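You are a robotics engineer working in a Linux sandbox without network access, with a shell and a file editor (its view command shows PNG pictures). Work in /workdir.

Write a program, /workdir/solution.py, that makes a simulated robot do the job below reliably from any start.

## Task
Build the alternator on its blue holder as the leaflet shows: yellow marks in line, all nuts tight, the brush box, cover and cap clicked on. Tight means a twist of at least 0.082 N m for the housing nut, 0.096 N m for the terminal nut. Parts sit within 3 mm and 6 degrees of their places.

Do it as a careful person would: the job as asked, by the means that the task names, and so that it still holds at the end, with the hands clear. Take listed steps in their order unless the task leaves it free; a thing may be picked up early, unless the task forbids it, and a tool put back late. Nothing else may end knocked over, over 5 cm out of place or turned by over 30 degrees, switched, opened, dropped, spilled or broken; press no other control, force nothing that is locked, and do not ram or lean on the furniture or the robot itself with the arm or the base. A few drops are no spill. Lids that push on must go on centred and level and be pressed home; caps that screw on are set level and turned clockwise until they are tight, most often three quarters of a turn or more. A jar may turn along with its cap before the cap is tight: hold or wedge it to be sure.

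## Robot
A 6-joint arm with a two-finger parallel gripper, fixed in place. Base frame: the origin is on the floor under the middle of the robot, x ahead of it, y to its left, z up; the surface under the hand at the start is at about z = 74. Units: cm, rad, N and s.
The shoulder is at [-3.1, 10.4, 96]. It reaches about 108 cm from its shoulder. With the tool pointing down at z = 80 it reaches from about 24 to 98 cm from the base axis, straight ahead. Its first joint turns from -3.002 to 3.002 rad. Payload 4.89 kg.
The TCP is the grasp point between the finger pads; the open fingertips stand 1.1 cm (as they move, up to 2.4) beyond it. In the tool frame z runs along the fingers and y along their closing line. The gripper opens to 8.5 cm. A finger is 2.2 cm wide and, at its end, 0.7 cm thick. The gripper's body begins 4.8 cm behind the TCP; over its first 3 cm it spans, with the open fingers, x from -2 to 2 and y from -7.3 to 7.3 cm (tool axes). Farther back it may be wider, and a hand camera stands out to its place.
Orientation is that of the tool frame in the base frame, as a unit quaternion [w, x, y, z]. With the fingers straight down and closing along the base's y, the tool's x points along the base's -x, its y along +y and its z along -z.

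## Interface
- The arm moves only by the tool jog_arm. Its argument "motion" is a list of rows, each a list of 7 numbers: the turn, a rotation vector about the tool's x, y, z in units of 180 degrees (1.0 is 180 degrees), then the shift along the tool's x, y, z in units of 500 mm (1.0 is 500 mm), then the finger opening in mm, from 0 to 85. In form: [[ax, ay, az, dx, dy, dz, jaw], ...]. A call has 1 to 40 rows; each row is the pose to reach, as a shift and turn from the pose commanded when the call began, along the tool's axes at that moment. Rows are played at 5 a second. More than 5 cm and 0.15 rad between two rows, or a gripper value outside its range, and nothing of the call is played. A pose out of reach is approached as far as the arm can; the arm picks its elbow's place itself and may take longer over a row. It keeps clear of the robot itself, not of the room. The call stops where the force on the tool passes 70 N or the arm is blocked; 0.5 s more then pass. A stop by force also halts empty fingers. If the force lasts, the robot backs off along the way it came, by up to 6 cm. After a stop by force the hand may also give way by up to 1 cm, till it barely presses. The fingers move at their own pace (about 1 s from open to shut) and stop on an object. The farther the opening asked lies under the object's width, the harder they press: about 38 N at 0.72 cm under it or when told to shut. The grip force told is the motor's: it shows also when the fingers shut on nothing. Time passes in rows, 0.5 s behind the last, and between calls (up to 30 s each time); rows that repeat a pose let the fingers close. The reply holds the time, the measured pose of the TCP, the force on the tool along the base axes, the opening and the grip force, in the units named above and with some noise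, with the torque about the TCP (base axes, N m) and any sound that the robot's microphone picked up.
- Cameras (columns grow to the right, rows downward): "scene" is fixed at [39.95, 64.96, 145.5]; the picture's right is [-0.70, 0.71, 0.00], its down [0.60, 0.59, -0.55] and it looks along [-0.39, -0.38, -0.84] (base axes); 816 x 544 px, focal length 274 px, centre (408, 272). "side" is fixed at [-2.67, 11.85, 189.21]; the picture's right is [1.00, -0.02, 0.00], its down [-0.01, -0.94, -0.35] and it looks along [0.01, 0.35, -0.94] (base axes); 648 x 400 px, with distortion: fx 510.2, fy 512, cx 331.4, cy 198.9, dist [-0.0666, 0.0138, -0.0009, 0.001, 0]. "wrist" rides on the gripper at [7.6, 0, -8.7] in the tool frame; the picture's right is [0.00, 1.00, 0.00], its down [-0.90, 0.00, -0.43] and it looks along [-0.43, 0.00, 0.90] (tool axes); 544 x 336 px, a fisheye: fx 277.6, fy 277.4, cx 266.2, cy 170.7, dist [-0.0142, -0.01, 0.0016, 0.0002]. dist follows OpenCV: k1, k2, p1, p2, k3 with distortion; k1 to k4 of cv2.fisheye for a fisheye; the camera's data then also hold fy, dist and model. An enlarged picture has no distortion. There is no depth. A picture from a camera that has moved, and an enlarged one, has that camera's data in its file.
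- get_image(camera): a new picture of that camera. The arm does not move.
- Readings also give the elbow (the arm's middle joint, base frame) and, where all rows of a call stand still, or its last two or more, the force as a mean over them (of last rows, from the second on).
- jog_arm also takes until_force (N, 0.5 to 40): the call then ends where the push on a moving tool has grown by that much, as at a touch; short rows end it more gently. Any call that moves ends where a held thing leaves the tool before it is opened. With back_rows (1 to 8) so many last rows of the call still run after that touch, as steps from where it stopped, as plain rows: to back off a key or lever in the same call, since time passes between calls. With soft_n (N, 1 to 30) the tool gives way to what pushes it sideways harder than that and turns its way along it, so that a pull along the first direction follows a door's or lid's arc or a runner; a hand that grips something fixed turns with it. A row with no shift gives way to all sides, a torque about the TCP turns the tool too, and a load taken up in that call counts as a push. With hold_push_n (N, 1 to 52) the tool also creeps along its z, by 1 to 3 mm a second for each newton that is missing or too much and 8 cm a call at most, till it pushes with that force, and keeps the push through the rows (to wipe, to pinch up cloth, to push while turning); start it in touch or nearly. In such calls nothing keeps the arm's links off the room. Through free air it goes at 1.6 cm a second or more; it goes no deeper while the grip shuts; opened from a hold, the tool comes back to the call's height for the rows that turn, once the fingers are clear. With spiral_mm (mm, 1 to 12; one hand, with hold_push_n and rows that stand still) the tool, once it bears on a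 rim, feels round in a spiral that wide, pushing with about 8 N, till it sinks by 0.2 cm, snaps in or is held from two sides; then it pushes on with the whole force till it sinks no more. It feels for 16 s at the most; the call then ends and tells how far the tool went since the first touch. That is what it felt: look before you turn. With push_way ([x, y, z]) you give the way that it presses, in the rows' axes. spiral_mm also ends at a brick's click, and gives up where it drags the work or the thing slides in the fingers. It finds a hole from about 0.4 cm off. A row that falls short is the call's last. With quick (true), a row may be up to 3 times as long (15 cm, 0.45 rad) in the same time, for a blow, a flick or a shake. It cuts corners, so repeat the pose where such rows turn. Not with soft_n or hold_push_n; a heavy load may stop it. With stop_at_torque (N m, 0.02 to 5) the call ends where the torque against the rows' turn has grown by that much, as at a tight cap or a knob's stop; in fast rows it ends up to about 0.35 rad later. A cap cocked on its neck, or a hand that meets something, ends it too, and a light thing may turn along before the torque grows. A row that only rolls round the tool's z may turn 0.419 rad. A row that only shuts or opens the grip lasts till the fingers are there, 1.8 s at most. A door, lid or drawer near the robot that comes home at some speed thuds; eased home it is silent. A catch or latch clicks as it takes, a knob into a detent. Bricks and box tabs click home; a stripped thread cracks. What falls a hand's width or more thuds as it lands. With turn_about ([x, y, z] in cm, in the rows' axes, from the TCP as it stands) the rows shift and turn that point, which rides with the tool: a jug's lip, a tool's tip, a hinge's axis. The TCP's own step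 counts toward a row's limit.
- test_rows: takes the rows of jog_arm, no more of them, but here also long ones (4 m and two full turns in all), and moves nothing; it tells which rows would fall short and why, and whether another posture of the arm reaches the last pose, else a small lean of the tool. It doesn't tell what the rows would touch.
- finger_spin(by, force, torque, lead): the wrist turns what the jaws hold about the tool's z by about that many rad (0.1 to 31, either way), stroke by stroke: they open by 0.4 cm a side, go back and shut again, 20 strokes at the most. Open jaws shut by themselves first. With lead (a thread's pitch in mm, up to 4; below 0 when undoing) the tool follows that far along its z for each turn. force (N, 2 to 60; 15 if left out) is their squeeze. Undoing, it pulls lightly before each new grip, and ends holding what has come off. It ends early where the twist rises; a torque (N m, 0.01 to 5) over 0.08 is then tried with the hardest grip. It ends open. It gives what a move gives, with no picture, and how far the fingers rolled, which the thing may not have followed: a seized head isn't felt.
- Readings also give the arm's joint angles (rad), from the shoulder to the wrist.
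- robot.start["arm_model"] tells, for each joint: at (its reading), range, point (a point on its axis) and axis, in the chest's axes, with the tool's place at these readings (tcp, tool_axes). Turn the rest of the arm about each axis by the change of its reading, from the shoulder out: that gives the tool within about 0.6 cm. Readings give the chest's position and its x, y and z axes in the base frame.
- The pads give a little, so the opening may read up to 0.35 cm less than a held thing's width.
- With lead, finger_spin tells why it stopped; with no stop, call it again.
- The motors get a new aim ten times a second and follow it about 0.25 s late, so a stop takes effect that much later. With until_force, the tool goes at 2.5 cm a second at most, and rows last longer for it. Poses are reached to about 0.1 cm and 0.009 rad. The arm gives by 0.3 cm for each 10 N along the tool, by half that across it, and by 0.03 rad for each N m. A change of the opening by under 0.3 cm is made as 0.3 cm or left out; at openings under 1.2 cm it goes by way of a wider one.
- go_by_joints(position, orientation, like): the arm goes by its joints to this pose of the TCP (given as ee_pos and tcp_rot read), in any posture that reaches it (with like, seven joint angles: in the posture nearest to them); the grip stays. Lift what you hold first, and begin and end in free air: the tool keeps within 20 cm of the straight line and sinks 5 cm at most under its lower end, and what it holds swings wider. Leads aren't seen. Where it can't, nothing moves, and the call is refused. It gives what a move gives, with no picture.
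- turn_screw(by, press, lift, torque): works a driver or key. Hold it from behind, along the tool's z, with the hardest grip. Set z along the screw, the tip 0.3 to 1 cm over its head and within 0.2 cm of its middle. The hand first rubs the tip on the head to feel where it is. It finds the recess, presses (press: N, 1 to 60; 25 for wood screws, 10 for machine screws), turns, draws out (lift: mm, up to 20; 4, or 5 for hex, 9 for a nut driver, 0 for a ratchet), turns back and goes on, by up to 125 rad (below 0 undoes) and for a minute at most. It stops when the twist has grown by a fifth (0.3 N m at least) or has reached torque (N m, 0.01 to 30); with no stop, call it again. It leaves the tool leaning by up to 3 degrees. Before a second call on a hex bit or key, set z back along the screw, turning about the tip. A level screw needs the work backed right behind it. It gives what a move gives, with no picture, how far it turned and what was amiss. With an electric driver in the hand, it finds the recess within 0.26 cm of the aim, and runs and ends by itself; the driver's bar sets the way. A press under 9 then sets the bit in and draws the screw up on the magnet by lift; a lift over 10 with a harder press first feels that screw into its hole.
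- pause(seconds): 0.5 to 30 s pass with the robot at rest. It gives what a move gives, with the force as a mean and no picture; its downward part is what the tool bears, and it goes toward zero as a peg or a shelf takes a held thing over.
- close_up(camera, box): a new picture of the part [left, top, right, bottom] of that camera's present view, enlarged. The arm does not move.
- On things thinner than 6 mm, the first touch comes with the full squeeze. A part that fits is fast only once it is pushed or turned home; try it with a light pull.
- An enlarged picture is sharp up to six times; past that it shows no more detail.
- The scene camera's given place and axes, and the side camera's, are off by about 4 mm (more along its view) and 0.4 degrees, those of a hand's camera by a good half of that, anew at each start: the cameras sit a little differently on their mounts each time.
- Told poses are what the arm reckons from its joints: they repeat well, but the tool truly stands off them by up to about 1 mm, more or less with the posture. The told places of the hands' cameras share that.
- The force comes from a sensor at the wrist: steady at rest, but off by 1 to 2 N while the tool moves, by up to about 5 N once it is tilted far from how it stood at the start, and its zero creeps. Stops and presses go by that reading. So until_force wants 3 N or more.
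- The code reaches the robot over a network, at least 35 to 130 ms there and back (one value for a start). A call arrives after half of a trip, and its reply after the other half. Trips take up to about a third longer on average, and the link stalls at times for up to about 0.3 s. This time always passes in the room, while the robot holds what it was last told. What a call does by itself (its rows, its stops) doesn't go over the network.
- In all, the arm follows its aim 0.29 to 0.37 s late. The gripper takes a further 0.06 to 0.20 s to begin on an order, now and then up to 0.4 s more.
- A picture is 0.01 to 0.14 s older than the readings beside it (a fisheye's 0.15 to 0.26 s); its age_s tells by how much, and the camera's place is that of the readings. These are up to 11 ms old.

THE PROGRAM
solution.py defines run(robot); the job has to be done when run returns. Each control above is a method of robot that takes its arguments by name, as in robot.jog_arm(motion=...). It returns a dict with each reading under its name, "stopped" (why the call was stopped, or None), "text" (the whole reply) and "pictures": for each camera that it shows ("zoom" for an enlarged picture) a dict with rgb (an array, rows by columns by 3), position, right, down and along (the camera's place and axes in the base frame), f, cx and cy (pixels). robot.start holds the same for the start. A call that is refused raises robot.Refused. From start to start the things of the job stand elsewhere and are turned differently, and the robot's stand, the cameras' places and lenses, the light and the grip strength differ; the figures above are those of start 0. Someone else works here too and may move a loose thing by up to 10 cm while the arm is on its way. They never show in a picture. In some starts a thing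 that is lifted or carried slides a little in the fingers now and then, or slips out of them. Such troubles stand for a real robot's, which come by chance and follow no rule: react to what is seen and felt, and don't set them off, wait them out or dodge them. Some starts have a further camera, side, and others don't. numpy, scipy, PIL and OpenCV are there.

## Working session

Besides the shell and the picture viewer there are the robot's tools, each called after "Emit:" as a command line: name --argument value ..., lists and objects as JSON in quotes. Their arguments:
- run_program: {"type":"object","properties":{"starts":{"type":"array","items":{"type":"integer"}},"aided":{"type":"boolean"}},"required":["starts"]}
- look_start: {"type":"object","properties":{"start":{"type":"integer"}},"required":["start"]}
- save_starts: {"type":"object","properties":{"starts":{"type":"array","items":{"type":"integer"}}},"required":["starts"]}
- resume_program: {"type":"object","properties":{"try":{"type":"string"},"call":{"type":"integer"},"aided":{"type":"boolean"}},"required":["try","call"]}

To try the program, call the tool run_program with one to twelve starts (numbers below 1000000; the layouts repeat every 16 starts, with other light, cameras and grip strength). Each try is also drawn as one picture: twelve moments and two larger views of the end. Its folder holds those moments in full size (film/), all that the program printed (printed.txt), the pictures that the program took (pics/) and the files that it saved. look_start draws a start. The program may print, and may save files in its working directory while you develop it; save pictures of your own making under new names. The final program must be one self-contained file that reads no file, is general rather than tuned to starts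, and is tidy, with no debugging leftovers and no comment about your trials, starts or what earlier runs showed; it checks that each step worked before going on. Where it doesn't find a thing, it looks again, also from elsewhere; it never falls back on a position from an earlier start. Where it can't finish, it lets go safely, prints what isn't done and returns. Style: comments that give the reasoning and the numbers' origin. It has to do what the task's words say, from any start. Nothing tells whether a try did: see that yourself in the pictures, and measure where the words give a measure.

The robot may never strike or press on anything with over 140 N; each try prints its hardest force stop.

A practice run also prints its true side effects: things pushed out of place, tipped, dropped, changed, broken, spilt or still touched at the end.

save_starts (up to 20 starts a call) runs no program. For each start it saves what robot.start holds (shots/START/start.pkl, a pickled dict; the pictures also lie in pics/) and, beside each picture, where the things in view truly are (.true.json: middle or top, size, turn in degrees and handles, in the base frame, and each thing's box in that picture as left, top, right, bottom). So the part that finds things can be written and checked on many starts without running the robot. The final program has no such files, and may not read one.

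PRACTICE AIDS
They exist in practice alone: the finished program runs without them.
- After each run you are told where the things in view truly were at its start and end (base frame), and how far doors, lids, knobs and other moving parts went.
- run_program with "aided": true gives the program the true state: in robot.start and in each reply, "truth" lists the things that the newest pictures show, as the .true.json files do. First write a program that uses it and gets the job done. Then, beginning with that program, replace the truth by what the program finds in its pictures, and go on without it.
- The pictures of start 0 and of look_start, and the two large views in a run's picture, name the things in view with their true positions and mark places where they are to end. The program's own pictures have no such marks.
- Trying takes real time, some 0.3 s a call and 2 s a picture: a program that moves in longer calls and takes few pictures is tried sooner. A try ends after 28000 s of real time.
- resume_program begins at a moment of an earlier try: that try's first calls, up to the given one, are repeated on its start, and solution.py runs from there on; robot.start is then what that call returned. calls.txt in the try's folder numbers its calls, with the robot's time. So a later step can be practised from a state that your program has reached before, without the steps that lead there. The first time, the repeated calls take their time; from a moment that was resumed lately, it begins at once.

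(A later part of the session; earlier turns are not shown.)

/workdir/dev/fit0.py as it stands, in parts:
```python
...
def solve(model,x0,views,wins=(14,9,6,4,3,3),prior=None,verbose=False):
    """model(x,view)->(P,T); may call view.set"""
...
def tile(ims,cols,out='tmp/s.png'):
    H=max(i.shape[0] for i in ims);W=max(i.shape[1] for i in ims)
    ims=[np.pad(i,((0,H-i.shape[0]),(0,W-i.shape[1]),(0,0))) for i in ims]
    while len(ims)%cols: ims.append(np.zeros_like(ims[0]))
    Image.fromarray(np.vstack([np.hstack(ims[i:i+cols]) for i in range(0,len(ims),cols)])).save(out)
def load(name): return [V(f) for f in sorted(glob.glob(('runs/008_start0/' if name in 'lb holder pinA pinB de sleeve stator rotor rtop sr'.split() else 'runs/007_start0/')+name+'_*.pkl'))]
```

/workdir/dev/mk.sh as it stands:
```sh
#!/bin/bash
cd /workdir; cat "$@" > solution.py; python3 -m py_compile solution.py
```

```bash
cd /workdir; head -52 runs/009_start0/printed.txt | cut -c1-220; ls runs/009_start0/pics
```

```text
settle [-25.08  40.02  81.98] 5.9
[-25.06  40.02  82.  ] [-0.001, 0.842, -0.539, 0.001] [-21.87  33.16  90.65] [-0.1797  0.3927 -0.9019] [-9.089e-01 -4.169e-01 -4.000e-04] [0.5, -0.2, -0.6]
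[-25.06  40.02  81.99] [-0.001, 0.842, -0.539, 0.001] [-21.87  33.16  90.65] [-0.1797  0.3926 -0.902 ] [-9.089e-01 -4.170e-01 -4.000e-04] [0.5, -0.4, -0.5]
[-25.06  40.02  81.99] [-0.001, 0.842, -0.539, 0.001] [-21.87  33.16  90.65] [-0.1797  0.3926 -0.902 ] [-9.089e-01 -4.169e-01 -4.000e-04] [0.6, -0.2, -0.4]
[-25.06  40.02  81.99] [-0.001, 0.842, -0.539, 0.001] [-21.87  33.16  90.65] [-0.1797  0.3927 -0.902 ] [-9.089e-01 -4.169e-01 -4.000e-04] [0.6, -0.4, -0.4]
time: 10.7
ee_pos: [-25.06, 40.02, 81.99]
tcp_rot: [-0.001, 0.842, -0.539, 0.001]
ft_force: [0.6, -0.4, -0.4]
mean force: [0.59, -0.39, -0.34]
wrist_torque: [0.06, 0.07, 0.03]
grip_width: 8.53
finger_force: 0.0
joint angles: [1.963, 0.328, 0.0, 2.115, 2.443, 1.573, -0.038]
elbow: [0.1, 12.4, 136.22]
chest position: [0.01, -0.01, 96.0]
chest axes: [[1.0, 0.0, 0.0], [0.0, 1.0, 0.0], [0.0, 0.0, 1.0]]
STOP stopped in row 16: the force on the tool changed by as much as was asked; the commanded pose now lies on the row's line, as far along as the tool got
jaw 85 8.53 z [-25.02  40.02  75.1 ] [-0.1, -1.2, 0.1] stopped in row 16: the force on the tool changed by as much as was asked; the commanded pose now lies on the row's line, as far along as the tool got
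    [-25.02  40.03  75.1 ] [0.1, -0.9, 0.2]
STOP stopped in row 12: the force on the tool changed by as much as was asked; the commanded pose now lies on the row's line, as far along as the tool got
jaw 55 5.51 z [-25.    40.01  76.01] [-0.5, -0.6, 0.0] stopped in row 12: the force on the tool changed by as much as was asked; the commanded pose now lies on the row's line, as far along as the tool got
    [-25.    40.01  76.01] [-0.1, -0.2, -0.3]
time: 24.0
ee_pos: [-25.0, 40.01, 76.01]
tcp_rot: [0.001, 0.842, -0.539, 0.0]
ft_force: [-0.1, -0.2, -0.3]
mean force: [-0.19, -0.37, -0.31]
wrist_torque: [0.02, -0.04, 0.01]
grip_width: 5.51
finger_force: 0.0
joint angles: [1.962, 0.463, 0.0, 2.149, 2.611, 1.569, -0.04]
elbow: [-1.91, 17.3, 134.01]
chest position: [0.01, -0.01, 96.0]
chest axes: [[1.0, 0.0, 0.0], [0.0, 1.0, 0.0], [0.0, 0.0, 1.0]]
STOP stopped in row 11: the force on the tool changed by as much as was asked; the commanded pose now lies on the row's line, as far along as the tool got
jaw 35 3.51 z [-24.99  40.03  76.32] [-0.1, 0.1, 0.2] stopped in row 11: the force on the tool changed by as much as was asked; the commanded pose now lies on the row's line, as far along as the tool got
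    [-25.    40.03  76.32] [-0.1, 0.1, 0.4]
STOP stopped in row 10: the force on the tool changed by as much as was asked; the commanded pose now lies on the row's line, as far along as the tool got
jaw 22 2.23 z [-25.01  39.96  76.41] [-0.3, -0.5, 0.9] stopped in row 10: the force on the tool changed by as much as was asked; the commanded pose now lies on the row's line, as far along as the tool got
    [-25.01  39.97  76.41] [-0.2, -0.3, -0.1]
STOP stopped in row 11: the force on the tool changed by as much as was asked; the commanded pose now lies on the row's line, as far along as the tool got
jaw 12 1.25 z [-24.99  39.98  76.45] [0.4, -0.1, -0.1] stopped in row 11: the force on the tool changed by as much as was asked; the commanded pose now lies on the row's line, as far along as the tool got
    [-24.99  39.99  76.45] [0.1, -0.2, -0.5]
STOP stopped in row 10: the force on the tool changed by as much as was asked; the commanded pose now lies on the row's line, as far along as the tool got
jaw 0 0.0 z [-24.96  40.01  76.42] [0.4, -0.4, 1.1] stopped in row 10: the force on the tool changed by as much as was asked; the commanded pose now lies on the row's line, as far along as the tool got
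    [-24.96  40.01  76.42] [0.1, -0.2, -0.2]
would fall short: row 19, 20, 21, 22, 23, 24, 25, 26 (row 19: the arm would meet the robot's body; short by 0.4 cm and 0.0 rad; no clear posture reaches the last pose from here; it does with the tool turned by [-0.052, -
2.2 77 [27, 27, 27, 27, 27]
2.2 88 [38, 38, 38, 38, 38]
2.2 100 [44, 44, 44, 44, 44]
1.6 77 [27, 27, 27, 27, 27]
000_scene.json
000_scene.png
000_side.json
000_side.png
000_wrist.json
000_wrist.png
005_wrist.json
005_wrist.png
007_wrist.json
007_wrist.png
009_wrist.json
009_wrist.png
011_wrist.json
011_wrist.png
038_zoom.json
038_zoom.png
039_wrist.json
039_wrist.png
```

```bash
cd /workdir
mkdir -p src; cat > src/a_head.py <<'EOF'
"""Builds the small alternator on its blue holder, in the leaflet's order.

Units are cm, rad and N.  Each part has a frame of its own: the origin lies on its axis at the
height of its foot, and once it is built in, its yellow mark points along -y and the holder's
thick pin stands on +x.  All sizes were measured on enlarged pictures of the parts.
"""
import math

import cv2
import numpy as np
from scipy.spatial.transform import Rotation

PI = math.pi
UP = np.array([0.0, 0.0, 1.0])


def wrap(angle):
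    return (angle + PI) % (2 * PI) - PI


def turn(vector):
    return Rotation.from_rotvec(vector).as_matrix()


def rotvec(matrix):
    return Rotation.from_matrix(matrix).as_rotvec()


def heading(angle):
    return np.array([math.cos(angle), math.sin(angle), 0.0])


def norm(vector):
    return float(np.linalg.norm(vector))


class Pose:
    """A frame: its origin p and its axes, the columns of R."""

    def __init__(self, p=(0, 0, 0), R=None):
        self.p = np.array(p, float)
        self.R = np.eye(3) if R is None else np.array(R, float)

    @staticmethod
    def level(p, yaw=0.0):
        return Pose(p, turn(yaw * UP))

    def __matmul__(self, other):
        return Pose(self.p + self.R @ other.p, self.R @ other.R)

    def inverse(self):
        return Pose(-self.R.T @ self.p, self.R.T)

    def out(self, points):
        """Points of this frame, in the outer one."""
        return np.asarray(points, float) @ self.R.T + self.p

    def into(self, points):
        return (np.asarray(points, float) - self.p) @ self.R

    def shifted(self, by):
        return Pose(self.p + by, self.R)

    def raised(self, by):
        return self.shifted(by * UP)

    @property
    def yaw(self):
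        return math.atan2(self.R[1, 0] - self.R[0, 1], self.R[0, 0] + self.R[1, 1])

    @property
    def tilt(self):
        return math.acos(min(1.0, max(-1.0, self.R[2, 2])))


class Trouble(Exception):
    """A step did not work out."""


EOF
cat > src/b_shapes.py <<'EOF'
# ------------------------------------------------------------------------------------------
# Outlines: the edges of each part that show in a picture
# ------------------------------------------------------------------------------------------

class Shape:
    """Edge points with their tangents, and the upright tubes that may hide them."""

    def __init__(self, spacing, period=2 * PI):
        self.spacing = spacing
        self.period = period            # the turn after which it looks the same; 0 if round
        self.points, self.tangents = np.zeros((0, 3)), np.zeros((0, 3))
        self.walls, self.solids = [], []

    def _add(self, points, tangents):
        self.points = np.vstack([self.points, points])
        self.tangents = np.vstack([self.tangents, tangents])
        return self

    def ring(self, r, z, at=(0, 0), middle=0.0, span=2 * PI):
        n = max(math.ceil(r * span / self.spacing), math.ceil(2 * span))
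        a = middle + span * ((np.arange(n) + 0.5) / n - 0.5)
        return self._add(np.c_[at[0] + r * np.cos(a), at[1] + r * np.sin(a), np.full(n, z)],
                         np.c_[-np.sin(a), np.cos(a), np.zeros(n)])

    def lines(self, corners, z, closed=True):
        corners = np.c_[np.array(corners, float), np.full(len(corners), z)]
        for a, b in zip(corners, np.roll(corners, -1, axis=0) if closed else corners[1:]):
            n = math.ceil(norm(b - a) / self.spacing)
            self._add(a + np.outer((np.arange(n) + 0.5) / n, b - a),
                      np.tile((b - a) / norm(b - a), (n, 1)))
        return self

    def wall(self, r, low, high, at=(0, 0)):
        """An upright cylinder, of which the two flanks show."""
        self.walls.append((np.array(at, float), r, low, high))
        return self

    def solid(self, r, low, high, at=(0, 0), bore=-1.0):
        self.solids.append((np.array(at, float), r, bore, low, high))
        return self

    def seen_from(self, eye):
        """The edge points that the part itself leaves free to an eye in its own frame."""
        points, tangents = [self.points], [self.tangents]
        for at, r, low, high in self.walls:
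            way = eye[:2] - at
            z = np.linspace(low, high, max(3, math.ceil((high - low) / self.spacing / 1.5)))
            for side in (-1, 1):
                a = math.atan2(way[1], way[0]) + side * math.acos(min(1.0, r / norm(way)))
                points.append(np.c_[np.tile(at + r * heading(a)[:2], (len(z), 1)), z])
                tangents.append(np.tile(UP, (len(z), 1)))
        points, tangents = np.vstack(points), np.vstack(tangents)
        slope = (eye[:2] - points[:, :2]) / np.maximum(eye[2] - points[:, 2:], 0.1)
        free = np.ones(len(points), bool)
        for at, r, bore, low, high in self.solids:
            # The sight line climbs through the tube's height from `first` to `last`.
            first, last = np.maximum(low - points[:, 2], 0.05), high - points[:, 2]
            foot = points[:, :2] - at
            nearest = np.clip(-(foot * slope).sum(1) / ((slope ** 2).sum(1) + 1e-9),
                              first, np.maximum(first, last))
            off = [np.linalg.norm(foot + slope * t[:, None], axis=1) for t in (nearest, first, last)]
            free &= ~((last > first) & (off[0] < r - 0.01) & (np.maximum(off[1], off[2]) > bore + 0.01))
        return points[free], tangents[free]


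STUD_ANGLES = np.radians([45.0, 135.0, -141.9, -38.1])
STUDS = [6.155 * heading(a)[:2] for a in STUD_ANGLES]
TERMINAL = np.array([3.345, -1.355])    # the copper stud; the rectifier's peg mirrors it
PEG = TERMINAL * [-1, 1]
REGULATOR_AT = np.array([0.0, -3.64])


def holder_shape():
    s = Shape(0.35)
    s.ring(4.165, 3.52).ring(2.8, 3.52).ring(4.165, 0.59).ring(2.8, 0.59).solid(4.165, 0, 3.52, bore=2.8)
    s.lines([(9.48, 5.49), (-9.48, 5.49), (-9.48, -5.49), (9.48, -5.49)], 0.57)
    for x, r, tip in ((7.2, 0.47, 0.236), (-6.8, 0.307, 0.153)):
        at = (x, 0)
        s.ring(0.79, 3.93, at).wall(0.79, 0.8, 3.7, at).solid(0.79, 0, 3.93, at)
        s.ring(tip, 6.19, at).wall(r, 4.1, 5.5, at).solid(r, 0, 5.9, at)
    return s


def drive_end_shape():
    s = Shape(0.3)
    s.ring(5.41, 3.39).ring(5.175, 3.39).solid(5.41, 0.3, 3.39, bore=4.7)
    s.ring(2.25, 1.67).ring(1.91, 1.67).ring(0.97, 0.31).solid(2.25, 0, 1.67, bore=1.85)
    for x, hole, end in ((7.2, 0.496, 1.12), (-6.8, 0.33, 0.96)):
        s.ring(hole, 1.59, (x, 0)).ring(end, 1.59, (x, 0), 0 if x > 0 else PI, 2.2)
    for at in STUDS:
        s.wall(0.28, 4.0, 9.4, at).ring(0.19, 9.83, at).solid(0.28, 2, 9.7, at)
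    return s


def slip_ring_end_shape():
    s = Shape(0.22)
    s.ring(1.456, 4.62).ring(0.85, 4.62).solid(1.456, 0, 4.62, bore=0.85)
    for a, span in ((0, 0.8), (PI / 2, 1.0), (PI, 0.8), (-PI / 2, 1.25)):
        s.ring(5.39, 3.55, middle=a + (0.06 * math.cos(a)), span=span)
    for a, at in zip(STUD_ANGLES, STUDS):
        s.ring(0.34, 3.55, at).ring(0.745, 3.55, at, a, 2.4)
    s.wall(0.284, 3.8, 9.6, TERMINAL).ring(0.21, 10.0, TERMINAL).solid(0.284, 0, 9.85, TERMINAL)
    s.wall(0.244, 3.7, 4.6, PEG)
    for x in (-1.1, 1.1):
        s.wall(0.19, 3.7, 4.4, REGULATOR_AT + [x, 0])
    return s


def rectifier_shape():
    s = Shape(0.2)
    s.ring(2.38, 0.87, middle=PI / 2, span=3.3).ring(4.585, 0.87, middle=PI / 2, span=3.3)
    s.ring(0.84, 1.87, TERMINAL).ring(0.34, 1.87, TERMINAL).solid(0.84, 0, 1.87, TERMINAL)
    s.ring(0.84, 0.76, PEG).ring(0.3, 0.76, PEG)
    for k in range(6):
        diode = 3.095 * heading(PI / 2 + (k - 2.5) * 0.544)
        s.ring(0.583, 1.0, diode).ring(0.42, 1.18, diode)
    return s


def regulator_shape():
    s = Shape(0.1, PI)
    s.lines([(1.7, 0.695), (-1.7, 0.695), (-1.7, -0.695), (1.7, -0.695)], 0.895).solid(0.78, 0, 1.7)
    s.ring(0.238, 0.895, (1.1, 0)).ring(0.238, 0.895, (-1.1, 0))
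    for k in range(4):
        for side in (-0.05, 0.05):
            x = (k - 1.5) * 0.298 + side
            s.lines([(x, -0.5), (x, 0.5)], 1.94, closed=False)
    return s


def brush_box_shape():
    s = Shape(0.1)
    s.ring(1.14, 1.9).ring(1.14, 0.0).wall(1.14, 0.2, 1.6).solid(1.14, 0, 1.9).solid(0.85, 0, 1.6, (0, -1.7))
    s.lines([(0.8, -1.1), (0.8, -2.557), (-0.8, -2.557), (-0.8, -1.1)], 1.63, closed=False)
    for x in (-1, 1):
        s.lines([(x * 0.265, -1.17), (x * 0.531, -1.17), (x * 0.531, -2.35), (x * 0.265, -2.35)], 1.765)
    return s


def cover_shape():
    s = Shape(0.3)
    s.ring(5.196, 3.42).ring(5.196, 0.0).solid(5.196, 0, 3.42)
    s.ring(1.683, 3.42).ring(1.683, 4.4).ring(1.5, 4.63).solid(1.683, 0, 4.4)
    s.spacing = 0.12    # the hole and the mark are all that tell how it is turned
    s.ring(0.76, 3.42, TERMINAL)
    return s.lines([(0.46, -3.9), (-0.46, -3.9), (-0.46, -5.12), (0.46, -5.12)], 3.42)


def nut_shape(flats, height):
    s = Shape(0.07, PI / 3)
    s.lines([flats / math.sqrt(3) * heading(PI / 6 + k * PI / 3)[:2] for k in range(6)], height - 0.09)
    return s.ring(0.369, height).ring(flats / 2, 0.0).solid(flats / 2, 0, height - 0.09)


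def bearing_shape(outer, seal_out, seal_in, bore, height):
    s = Shape(0.15, 0)
    for r in (outer, seal_out, seal_in, bore):
        s.ring(r, height)
    return s


def stator_shape():
    s = Shape(0.35, 0)
    s.ring(4.99, 3.41).ring(4.99, 1.0).ring(3.836, 3.41).ring(3.836, 1.0).wall(4.99, 1.1, 3.3)
    s.ring(4.564, 4.34).ring(3.983, 4.34)
    return s.solid(4.99, 1.0, 3.41, bore=3.836).solid(4.564, 0, 4.34, bore=3.983)


def rotor_shape():
    s = Shape(0.12, 0)
    s.ring(0.36, 13.79).wall(0.591, 9.7, 13.3).solid(0.591, 8.7, 13.5)
    s.ring(0.881, 9.51).ring(0.881, 8.7).solid(0.881, 8.7, 9.51)
    s.spacing = 0.4
    return s.ring(3.7, 7.8).wall(3.74, 4.8, 7.2)


def cap_shape():
    s = Shape(0.08, 0).ring(0.447, 1.524).ring(0.745, 1.22).ring(0.745, 0.06).wall(0.745, 0.1, 1.1)
    return s.solid(0.745, 0, 1.22).solid(0.55, 0, 1.42)


def bush_shape():
    s = Shape(0.1, 0).ring(1.042, 2.325).ring(0.338, 2.325).ring(1.042, 1.61).ring(0.674, 0.05)
    return s.wall(0.674, 0.1, 1.4).solid(1.042, 1.61, 2.325).solid(0.674, 0, 1.61)


def sleeve_shape():
    return Shape(0.12, 0).ring(1.642, 0.85).ring(0.979, 0.85).ring(1.642, 0.02).solid(1.642, 0, 0.85)


SHAPES = {
    "holder": holder_shape(),
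    "drive end housing": drive_end_shape(),
    "large bearing": bearing_shape(1.724, 1.479, 1.0, 0.754, 1.06),
    "stator": stator_shape(),
    "rotor": rotor_shape(),
    "small bearing": bearing_shape(1.376, 1.19, 0.821, 0.633, 0.76),
    "sleeve": sleeve_shape(),
    "slip ring housing": slip_ring_end_shape(),
    "housing nut": nut_shape(1.19, 1.11),
    "rectifier": rectifier_shape(),
    "regulator": regulator_shape(),
    "brush box": brush_box_shape(),
    "cover": cover_shape(),
    "bush": bush_shape(),
    "terminal nut": nut_shape(1.41, 0.9),
    "cap": cap_shape(),
}


EOF
cat > src/c_vision.py <<'EOF'
# ------------------------------------------------------------------------------------------
# Vision: outlines are searched for in a picture, then fitted to its edges
# ------------------------------------------------------------------------------------------

def tip_reach(opening):
    """How far the fingertips stand beyond the TCP.  They swing on links 5.7 cm long."""
    return math.sqrt(5.7 ** 2 - (opening / 2 - 0.55) ** 2) - 3.25


class View:
    """A picture without distortion, and where the hand was when it was taken."""

    def __init__(self, picture, fix=None, tool=None, opening=0.0):
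        self.rgb = np.asarray(picture["rgb"])
        self.f, self.centre = picture["f"], np.array([picture["cx"], picture["cy"]])
        axes = np.array([picture[k] for k in ("right", "down", "along")], float).T
        self.told = Pose(picture["position"], turn(rotvec(axes)))
        self.camera = self.told @ fix if fix else self.told
        self.tool, self.opening = tool, opening
        # The root evens out the contrast of dark and bright parts.
        self.image = cv2.GaussianBlur(np.sqrt(self.rgb.astype(np.float32) / 255), (0, 0), 1.0)

    def project(self, points):
        q = self.camera.into(points)
        return q[..., :2] / np.maximum(q[..., 2:], 1e-3) * self.f + self.centre

    def scale(self, point):
        """Pixels to a cm at that point."""
        return self.f / max(self.camera.into(point)[2], 1.0)

    def on_plane(self, pixel, z):
        ray = np.append((np.asarray(pixel, float) - self.centre) / self.f, 1.0) @ self.camera.R.T
        return self.camera.p + ray * (z - self.camera.p[2]) / ray[2]

    def shows(self, points, margin=4):
        """Whether points lie in the picture and not behind a finger (2.2 cm wide)."""
        pixels = self.project(points)
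        free = ((pixels > margin) & (pixels < np.array(self.rgb.shape[1::-1]) - 1 - margin)).all(-1)
        if self.tool:
            q, eye = self.tool.into(points), self.tool.into(self.camera.p)
            for x in (-1.15, 0.0, 1.15):
                share = (x - q[..., 0]) / np.maximum(eye[0] - q[..., 0], 1e-3)
                cross = q + share[..., None] * (eye - q)
                aside = np.abs(cross[..., 1]) - self.opening / 2
                above = tip_reach(self.opening) + 0.05 - cross[..., 2]
                free &= ~((share > 0) & (above > 0) & (aside > -0.08) & (aside < 0.9 + 0.5 * above))
        return free

    def sample(self, image, points):
        pixels = self.project(points).astype(np.float32)
        return cv2.remap(image, pixels[..., 0], pixels[..., 1], cv2.INTER_LINEAR,
                         borderMode=cv2.BORDER_REPLICATE)

    def edges(self, points, tangents, window):
        """For each point the nearest strong edge across its tangent: normal, offset, strength."""
        pixels = self.project(points)
        along = self.project(points + 0.01 * tangents) - pixels
        along /= np.linalg.norm(along, axis=1, keepdims=True) + 1e-12
        normals = np.c_[-along[:, 1], along[:, 0]]
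        steps = np.arange(-window - 2, window + 3)
        profile = 0
        for aside in (-1.5, 0.0, 1.5):
            at = (pixels + aside * along)[:, None] + normals[:, None] * steps[None, :, None]
            at = at.astype(np.float32)
            profile = profile + cv2.remap(self.image, at[..., 0], at[..., 1], cv2.INTER_LINEAR,
                                          borderMode=cv2.BORDER_REPLICATE) / 3
        slope = np.linalg.norm(profile[:, 2:] - profile[:, :-2], axis=2) / 2
        before, here, after = slope[:, :-2], slope[:, 1:-1], slope[:, 2:]
        peaks = here * (here >= before) * (here >= after)
        best = np.argmax(np.sqrt(peaks) * np.exp(-0.5 * (steps[2:-2] / (0.8 * window)) ** 2), axis=1)
        a, b, c, strength = (v[np.arange(len(best)), best] for v in (before, here, after, peaks))
        offset = steps[2:-2][best] + np.clip(0.5 * (a - c) / np.minimum(a - 2 * b + c, -1e-9), -0.5, 0.5)
        # The wood's grain stays under 0.005 a pixel; the parts' edges have 0.02 and more.
        return normals, offset, np.clip((strength - 0.004) / 0.012, 0, 1)


def visible_edges(shape, pose, view):
    points, tangents = shape.seen_from(pose.into(view.camera.p))
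    points, tangents = pose.out(points), tangents @ pose.R.T
    free = view.shows(points)
    return points[free], tangents[free], len(free)


def support(shape, pose, view):
    """The share of the outline in view that lies on an edge of the picture, within 0.3 mm."""
    points, tangents, count = visible_edges(shape, pose, view)
    if len(points) < 0.25 * count:
        return 0.0
    near = max(1.3, 0.03 * view.scale(points.mean(0)))
    _, offset, strength = view.edges(points, tangents, math.ceil(near) + 2)
    return float(np.mean(strength * (np.abs(offset) < near)))


def fit(shape, start, views, slack, windows=(0.2, 0.12, 0.07, 0.05, 0.04), axes=np.eye(3), fix=None):
    """Moves the outline onto the edges of the views, by robust least squares.

    `slack` tells how far the pose may be off: three shifts and three turns along `axes`.  With
    `fix`, the camera's place on the hand is fitted too, and returned with the pose."""
    pivot = shape.points.mean(0)
    slack = np.r_[slack, [0.3] * 3 + [0.006] * 3] if fix else np.array(slack, float)
    slack = np.maximum(slack, 1e-6)
    total, pose = np.zeros(len(slack)), start
    for window in windows:
        rows, misses, weights, scales = [], [], [], []
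        for view in views:
            points, tangents, _ = visible_edges(shape, pose, view)
            if len(points) < 5:
                continue
            reach = max(3, round(window * view.scale(points.mean(0))))
            normals, offset, strength = view.edges(points, tangents, reach)
            q = view.camera.into(points)
            grad = view.f / q[:, 2:] * np.c_[normals, -(normals * q[:, :2]).sum(1) / q[:, 2]]
            push = grad @ view.camera.R.T
            row = [push @ axes, np.cross(points - pose.out(pivot), push) @ axes]
            rows.append(np.hstack(row + [-grad, -np.cross(q, grad)] if fix else row))
            misses.append(offset)
            weights.append(strength)
            scales.append(np.full(len(offset), max(0.8, reach / 4)))
        if not rows:
            break
        rows, misses = np.vstack(rows), np.concatenate(misses)
        weights, scales = np.concatenate(weights), np.concatenate(scales)
        step = np.zeros(len(slack))
        for _ in range(6):
            # Neighbouring points err together, so each counts as if it were good to 3 pixels.
            w = weights / (1 + ((misses - rows @ step) / scales) ** 2) / 3.0 ** 2
            step = np.linalg.solve(rows.T @ (rows * w[:, None]) + np.diag(slack ** -2),
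                                   rows.T @ (w * misses) - total / slack ** 2)
        total += step
        R = turn(axes @ step[3:6]) @ pose.R
        pose = Pose(pose.out(pivot) + axes @ step[:3] - R @ pivot, R)
        if fix:
            fix = fix @ Pose(step[6:9], turn(step[9:]))
            for view in views:
                view.camera = view.told @ fix
    return (pose, fix) if fix else pose


def edge_field(view, centre, z, cell, half):
    """The edges of the picture, seen from above in the plane z, as doubled angles."""
    grid = np.arange(-half, half + 1) * cell
    points = np.dstack([*np.meshgrid(centre[0] + grid, centre[1] + grid), np.full((len(grid),) * 2, z)])
    blur = 0.5 * cell * view.scale([centre[0], centre[1], z])
    image = view.sample(cv2.GaussianBlur(view.image, (0, 0), blur) if blur > 1 else view.image, points)
    gx, gy = (cv2.Sobel(image, cv2.CV_32F, *d, scale=1 / 8) for d in ((1, 0), (0, 1)))
    field = np.dstack([(gx * gx - gy * gy).sum(2), 2 * (gx * gy).sum(2)])
    # Every clear edge counts alike, so that a glint does not outweigh a whole outline.
    field *= (view.shows(points, 1) / ((gx * gx + gy * gy).sum(2) + 0.02 ** 2))[..., None]
    return cv2.GaussianBlur(field.astype(np.float32), (0, 0), 0.6)


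def search(shape, view, centre, radius, count=3, cell=None):
    """The likeliest upright poses of a shape within `radius` of `centre`, with their scores."""
    size = np.linalg.norm(shape.points[:, :2], axis=1).max()
    cell = cell or max(0.04 + 0.018 * size, 1.0 / view.scale(centre))
    reach = math.ceil(radius / cell)
    pad = math.ceil((size + 1.2) / cell)
    turns = math.ceil(shape.period * size / (2 * cell)) if shape.period else 1
    base = np.median(shape.points[:, 2])
    fields, width = {}, 2 * reach + 1
    best, best_yaw = np.full((width, width), -1.0), np.zeros((width, width))
    for yaw in np.arange(turns) * shape.period / turns:
        pose = Pose.level(centre, yaw)
        points, tangents = shape.seen_from(pose.into(view.camera.p))
        # Each point is looked up in the plane nearest to its height, as the camera sees it there.
        layers = centre[2] + base + 1.5 * np.round((points[:, 2] - base) / 1.5)
        eye = view.camera.p
        ends = [eye + (p - eye) * ((layers - eye[2]) / (p[:, 2] - eye[2]))[:, None]
                for p in (pose.out(points), pose.out(points + 0.01 * tangents))]
        angles = 2 * np.arctan2(*(ends[1] - ends[0])[:, 1::-1].T)
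        cells = np.clip(np.round((ends[0] - centre)[:, :2] / cell).astype(int), -pad, pad) + pad
        score = np.zeros((width, width, 2), np.float32)
        for z, (i, j), way in zip(layers, cells, -np.c_[np.cos(angles), np.sin(angles)].astype(np.float32)):
            if z not in fields:
                fields[z] = edge_field(view, centre, z, cell, reach + pad)
            score += fields[z][j:j + width, i:i + width] * way
        score = score.sum(2) / len(points)
        if count > 1 and shape.period and turns > 1:
            fields.setdefault("all", []).append(score)
        best_yaw[score > best] = yaw
        best = np.maximum(best, score)
    stack = np.array(fields.get("all", [best]))
    found = []
    for _ in range(count):
        k, j, i = np.unravel_index(np.argmax(stack), stack.shape)
        yaw = k * shape.period / turns if len(stack) > 1 else best_yaw[j, i]
        found.append((float(stack[k, j, i]), Pose.level(centre + np.array([i - reach, j - reach, 0]) * cell, yaw)))
        stack[np.arange(k - 3, k + 4) % len(stack), max(j - 3, 0):j + 4, max(i - 3, 0):i + 4] = -1
    return found


ON_BENCH = (1.0, 1.0, 0.08, 0, 0, 0.2)      # a part on the bench stands level; its height is known to 1 mm


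def find(shape, view, centre, radius):
    """The best fitting upright pose near `centre`, with its support."""
    poses = [fit(shape, pose, [view], ON_BENCH) for _, pose in search(shape, view, centre, radius)]
    return max(((support(shape, pose, view), pose) for pose in poses), key=lambda pair: pair[0])


EOF
cat > tmp/t1.py <<'EOF'
import sys,time,pickle,glob
exec(open('src/a_head.py').read()+open('src/b_shapes.py').read()+open('src/c_vision.py').read())
h=np.array([0.15,0.15,0.12,0.0045,0.0023,-0.0045]); fix=Pose(h[:3],turn(h[3:]))
T={'sb':('small bearing',33.75,35.95),'cap':('cap',27.97,40.59),'nut':('housing nut',25.9,47.25),'rect':('rectifier',27.41,56.0),'brush':('brush box',38.35,61.0),'cover':('cover',32.41,83.13),'tnut':('terminal nut',19.75,53.94),'bush':('bush',12.71,58.73),'reg':('regulator',15.59,44.21),
'lb':('large bearing',8.27,68.22),'holder':('holder',2.495,56.75),'de':('drive end housing',1.5,38.33),'sleeve':('sleeve',-11.93,36.34),'stator':('stator',-17.73,52.48),'rotor':('rotor',-31,52.92),'sr':('slip ring housing',-37.19,73.32)}
np.set_printoptions(suppress=True,precision=3)
for k,(n,x,y) in T.items():
    run='008' if k in 'lb holder de sleeve stator rotor sr'.split() else '007'
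    out=[];t0=time.time()
    for i in (0,1,2):
        d=pickle.load(open(f'runs/{run}_start0/{k}_{i}.pkl','rb')); v=View(d,fix,Pose(d['tcp'],d['R']),8.53)
        s,p=find(SHAPES[n],v,np.array([x+.6,y-.5,74]),1.5)
        out.append('%.2f %s %.3f'%(s,p.p-[x,y,74],p.yaw))
    print(k,len(SHAPES[n].points),' | '.join(out),'%.2fs'%((time.time()-t0)/3))
EOF
python3 tmp/t1.py
```

```text
sb 170 0.80 [-0.009  0.033 -0.007] 0.000 | 1.00 [0.002 0.004 0.015] 0.000 | 0.92 [ 0.004 -0.012  0.027] -0.000 0.03s
cap 154 0.93 [-0.026  0.021  0.011] -0.120 | 0.97 [ 0.007  0.028 -0.012] 0.000 | 0.98 [-0.019 -0.017 -0.001] 0.000 0.03s
nut 148 0.96 [-0.012  0.04   0.017] 0.030 | 0.89 [-0.005 -0.013  0.031] 0.043 | 0.89 [-0.01  -0.006  0.021] 0.040 0.05s
rect 394 0.94 [-0.069  0.023  0.002] -2.591 | 0.93 [ 0.004  0.004 -0.005] -2.591 | 0.94 [-0.018  0.002  0.01 ] -2.590 0.51s
brush 250 0.91 [-0.02   0.029 -0.003] -2.503 | 0.96 [ 0.033  0.021 -0.04 ] -2.496 | 0.96 [-0.046 -0.006 -0.018] -2.507 0.39s
cover 400 0.92 [-0.034 -0.027  0.053] 2.982 | 0.87 [-0.     0.021  0.014] 2.982 | 0.90 [ 0.016 -0.008 -0.005] 2.981 0.38s
tnut 170 0.99 [-0.019  0.052  0.018] 0.413 | 0.91 [-0.008  0.009  0.026] 0.411 | 0.91 [ 0.    -0.004  0.02 ] 0.413 0.06s
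bush 197 0.92 [-0.041  0.064  0.019] -0.000 | 0.96 [-0.012  0.007  0.02 ] 0.000 | 0.94 [ 0.006 -0.004  0.003] 0.000 0.03s
reg 206 0.95 [-0.029  0.036  0.024] 0.844 | 0.95 [-0.018  0.002  0.023] 0.844 | 0.96 [-0.038 -0.015  0.008] 0.846 0.17s
lb 209 0.92 [-0.031  0.022 -0.025] 0.000 | 1.00 [0.009 0.002 0.015] 0.000 | 0.98 [ 0.012 -0.009  0.029] -0.000 0.03s
holder 482 0.93 [-0.008  0.004  0.02 ] 0.002 | 0.93 [ 0.015 -0.04   0.014] 0.001 | 0.90 [0.03  0.035 0.027] 0.001 0.46s
de 428 0.88 [-0.026 -0.043  0.011] 1.170 | 0.95 [-0.003 -0.002  0.006] 1.169 | 0.88 [-0.005  0.006 -0.012] 1.170 0.56s
sleeve 224 1.00 [-0.06  -0.002 -0.026] -0.000 | 0.93 [-0.042  0.032 -0.004] 0.000 | 0.94 [-0.013 -0.034 -0.033] -0.000 0.03s
stator 472 0.85 [-0.019 -0.019  0.002] -0.000 | 0.81 [0.016 0.007 0.04 ] 0.000 | 0.78 [0.031 0.005 0.02 ] 0.000 0.05s
rotor 172 0.74 [-0.003 -0.021  0.04 ] -0.000 | 0.70 [-0.008  0.007  0.025] -0.000 | 0.66 [ 0.037 -0.002  0.022] -0.000 0.05s
sr 264 0.97 [-0.025 -0.032 -0.067] -2.396 | 0.96 [-0.026 -0.003 -0.031] -2.395 | 0.97 [-0.048 -0.004 -0.09 ] -2.394 0.37s
```

```bash
cd /workdir && ls
```

```text
__pycache__
dev
pics
runs
shots
solution.py
src
start0
tmp
```

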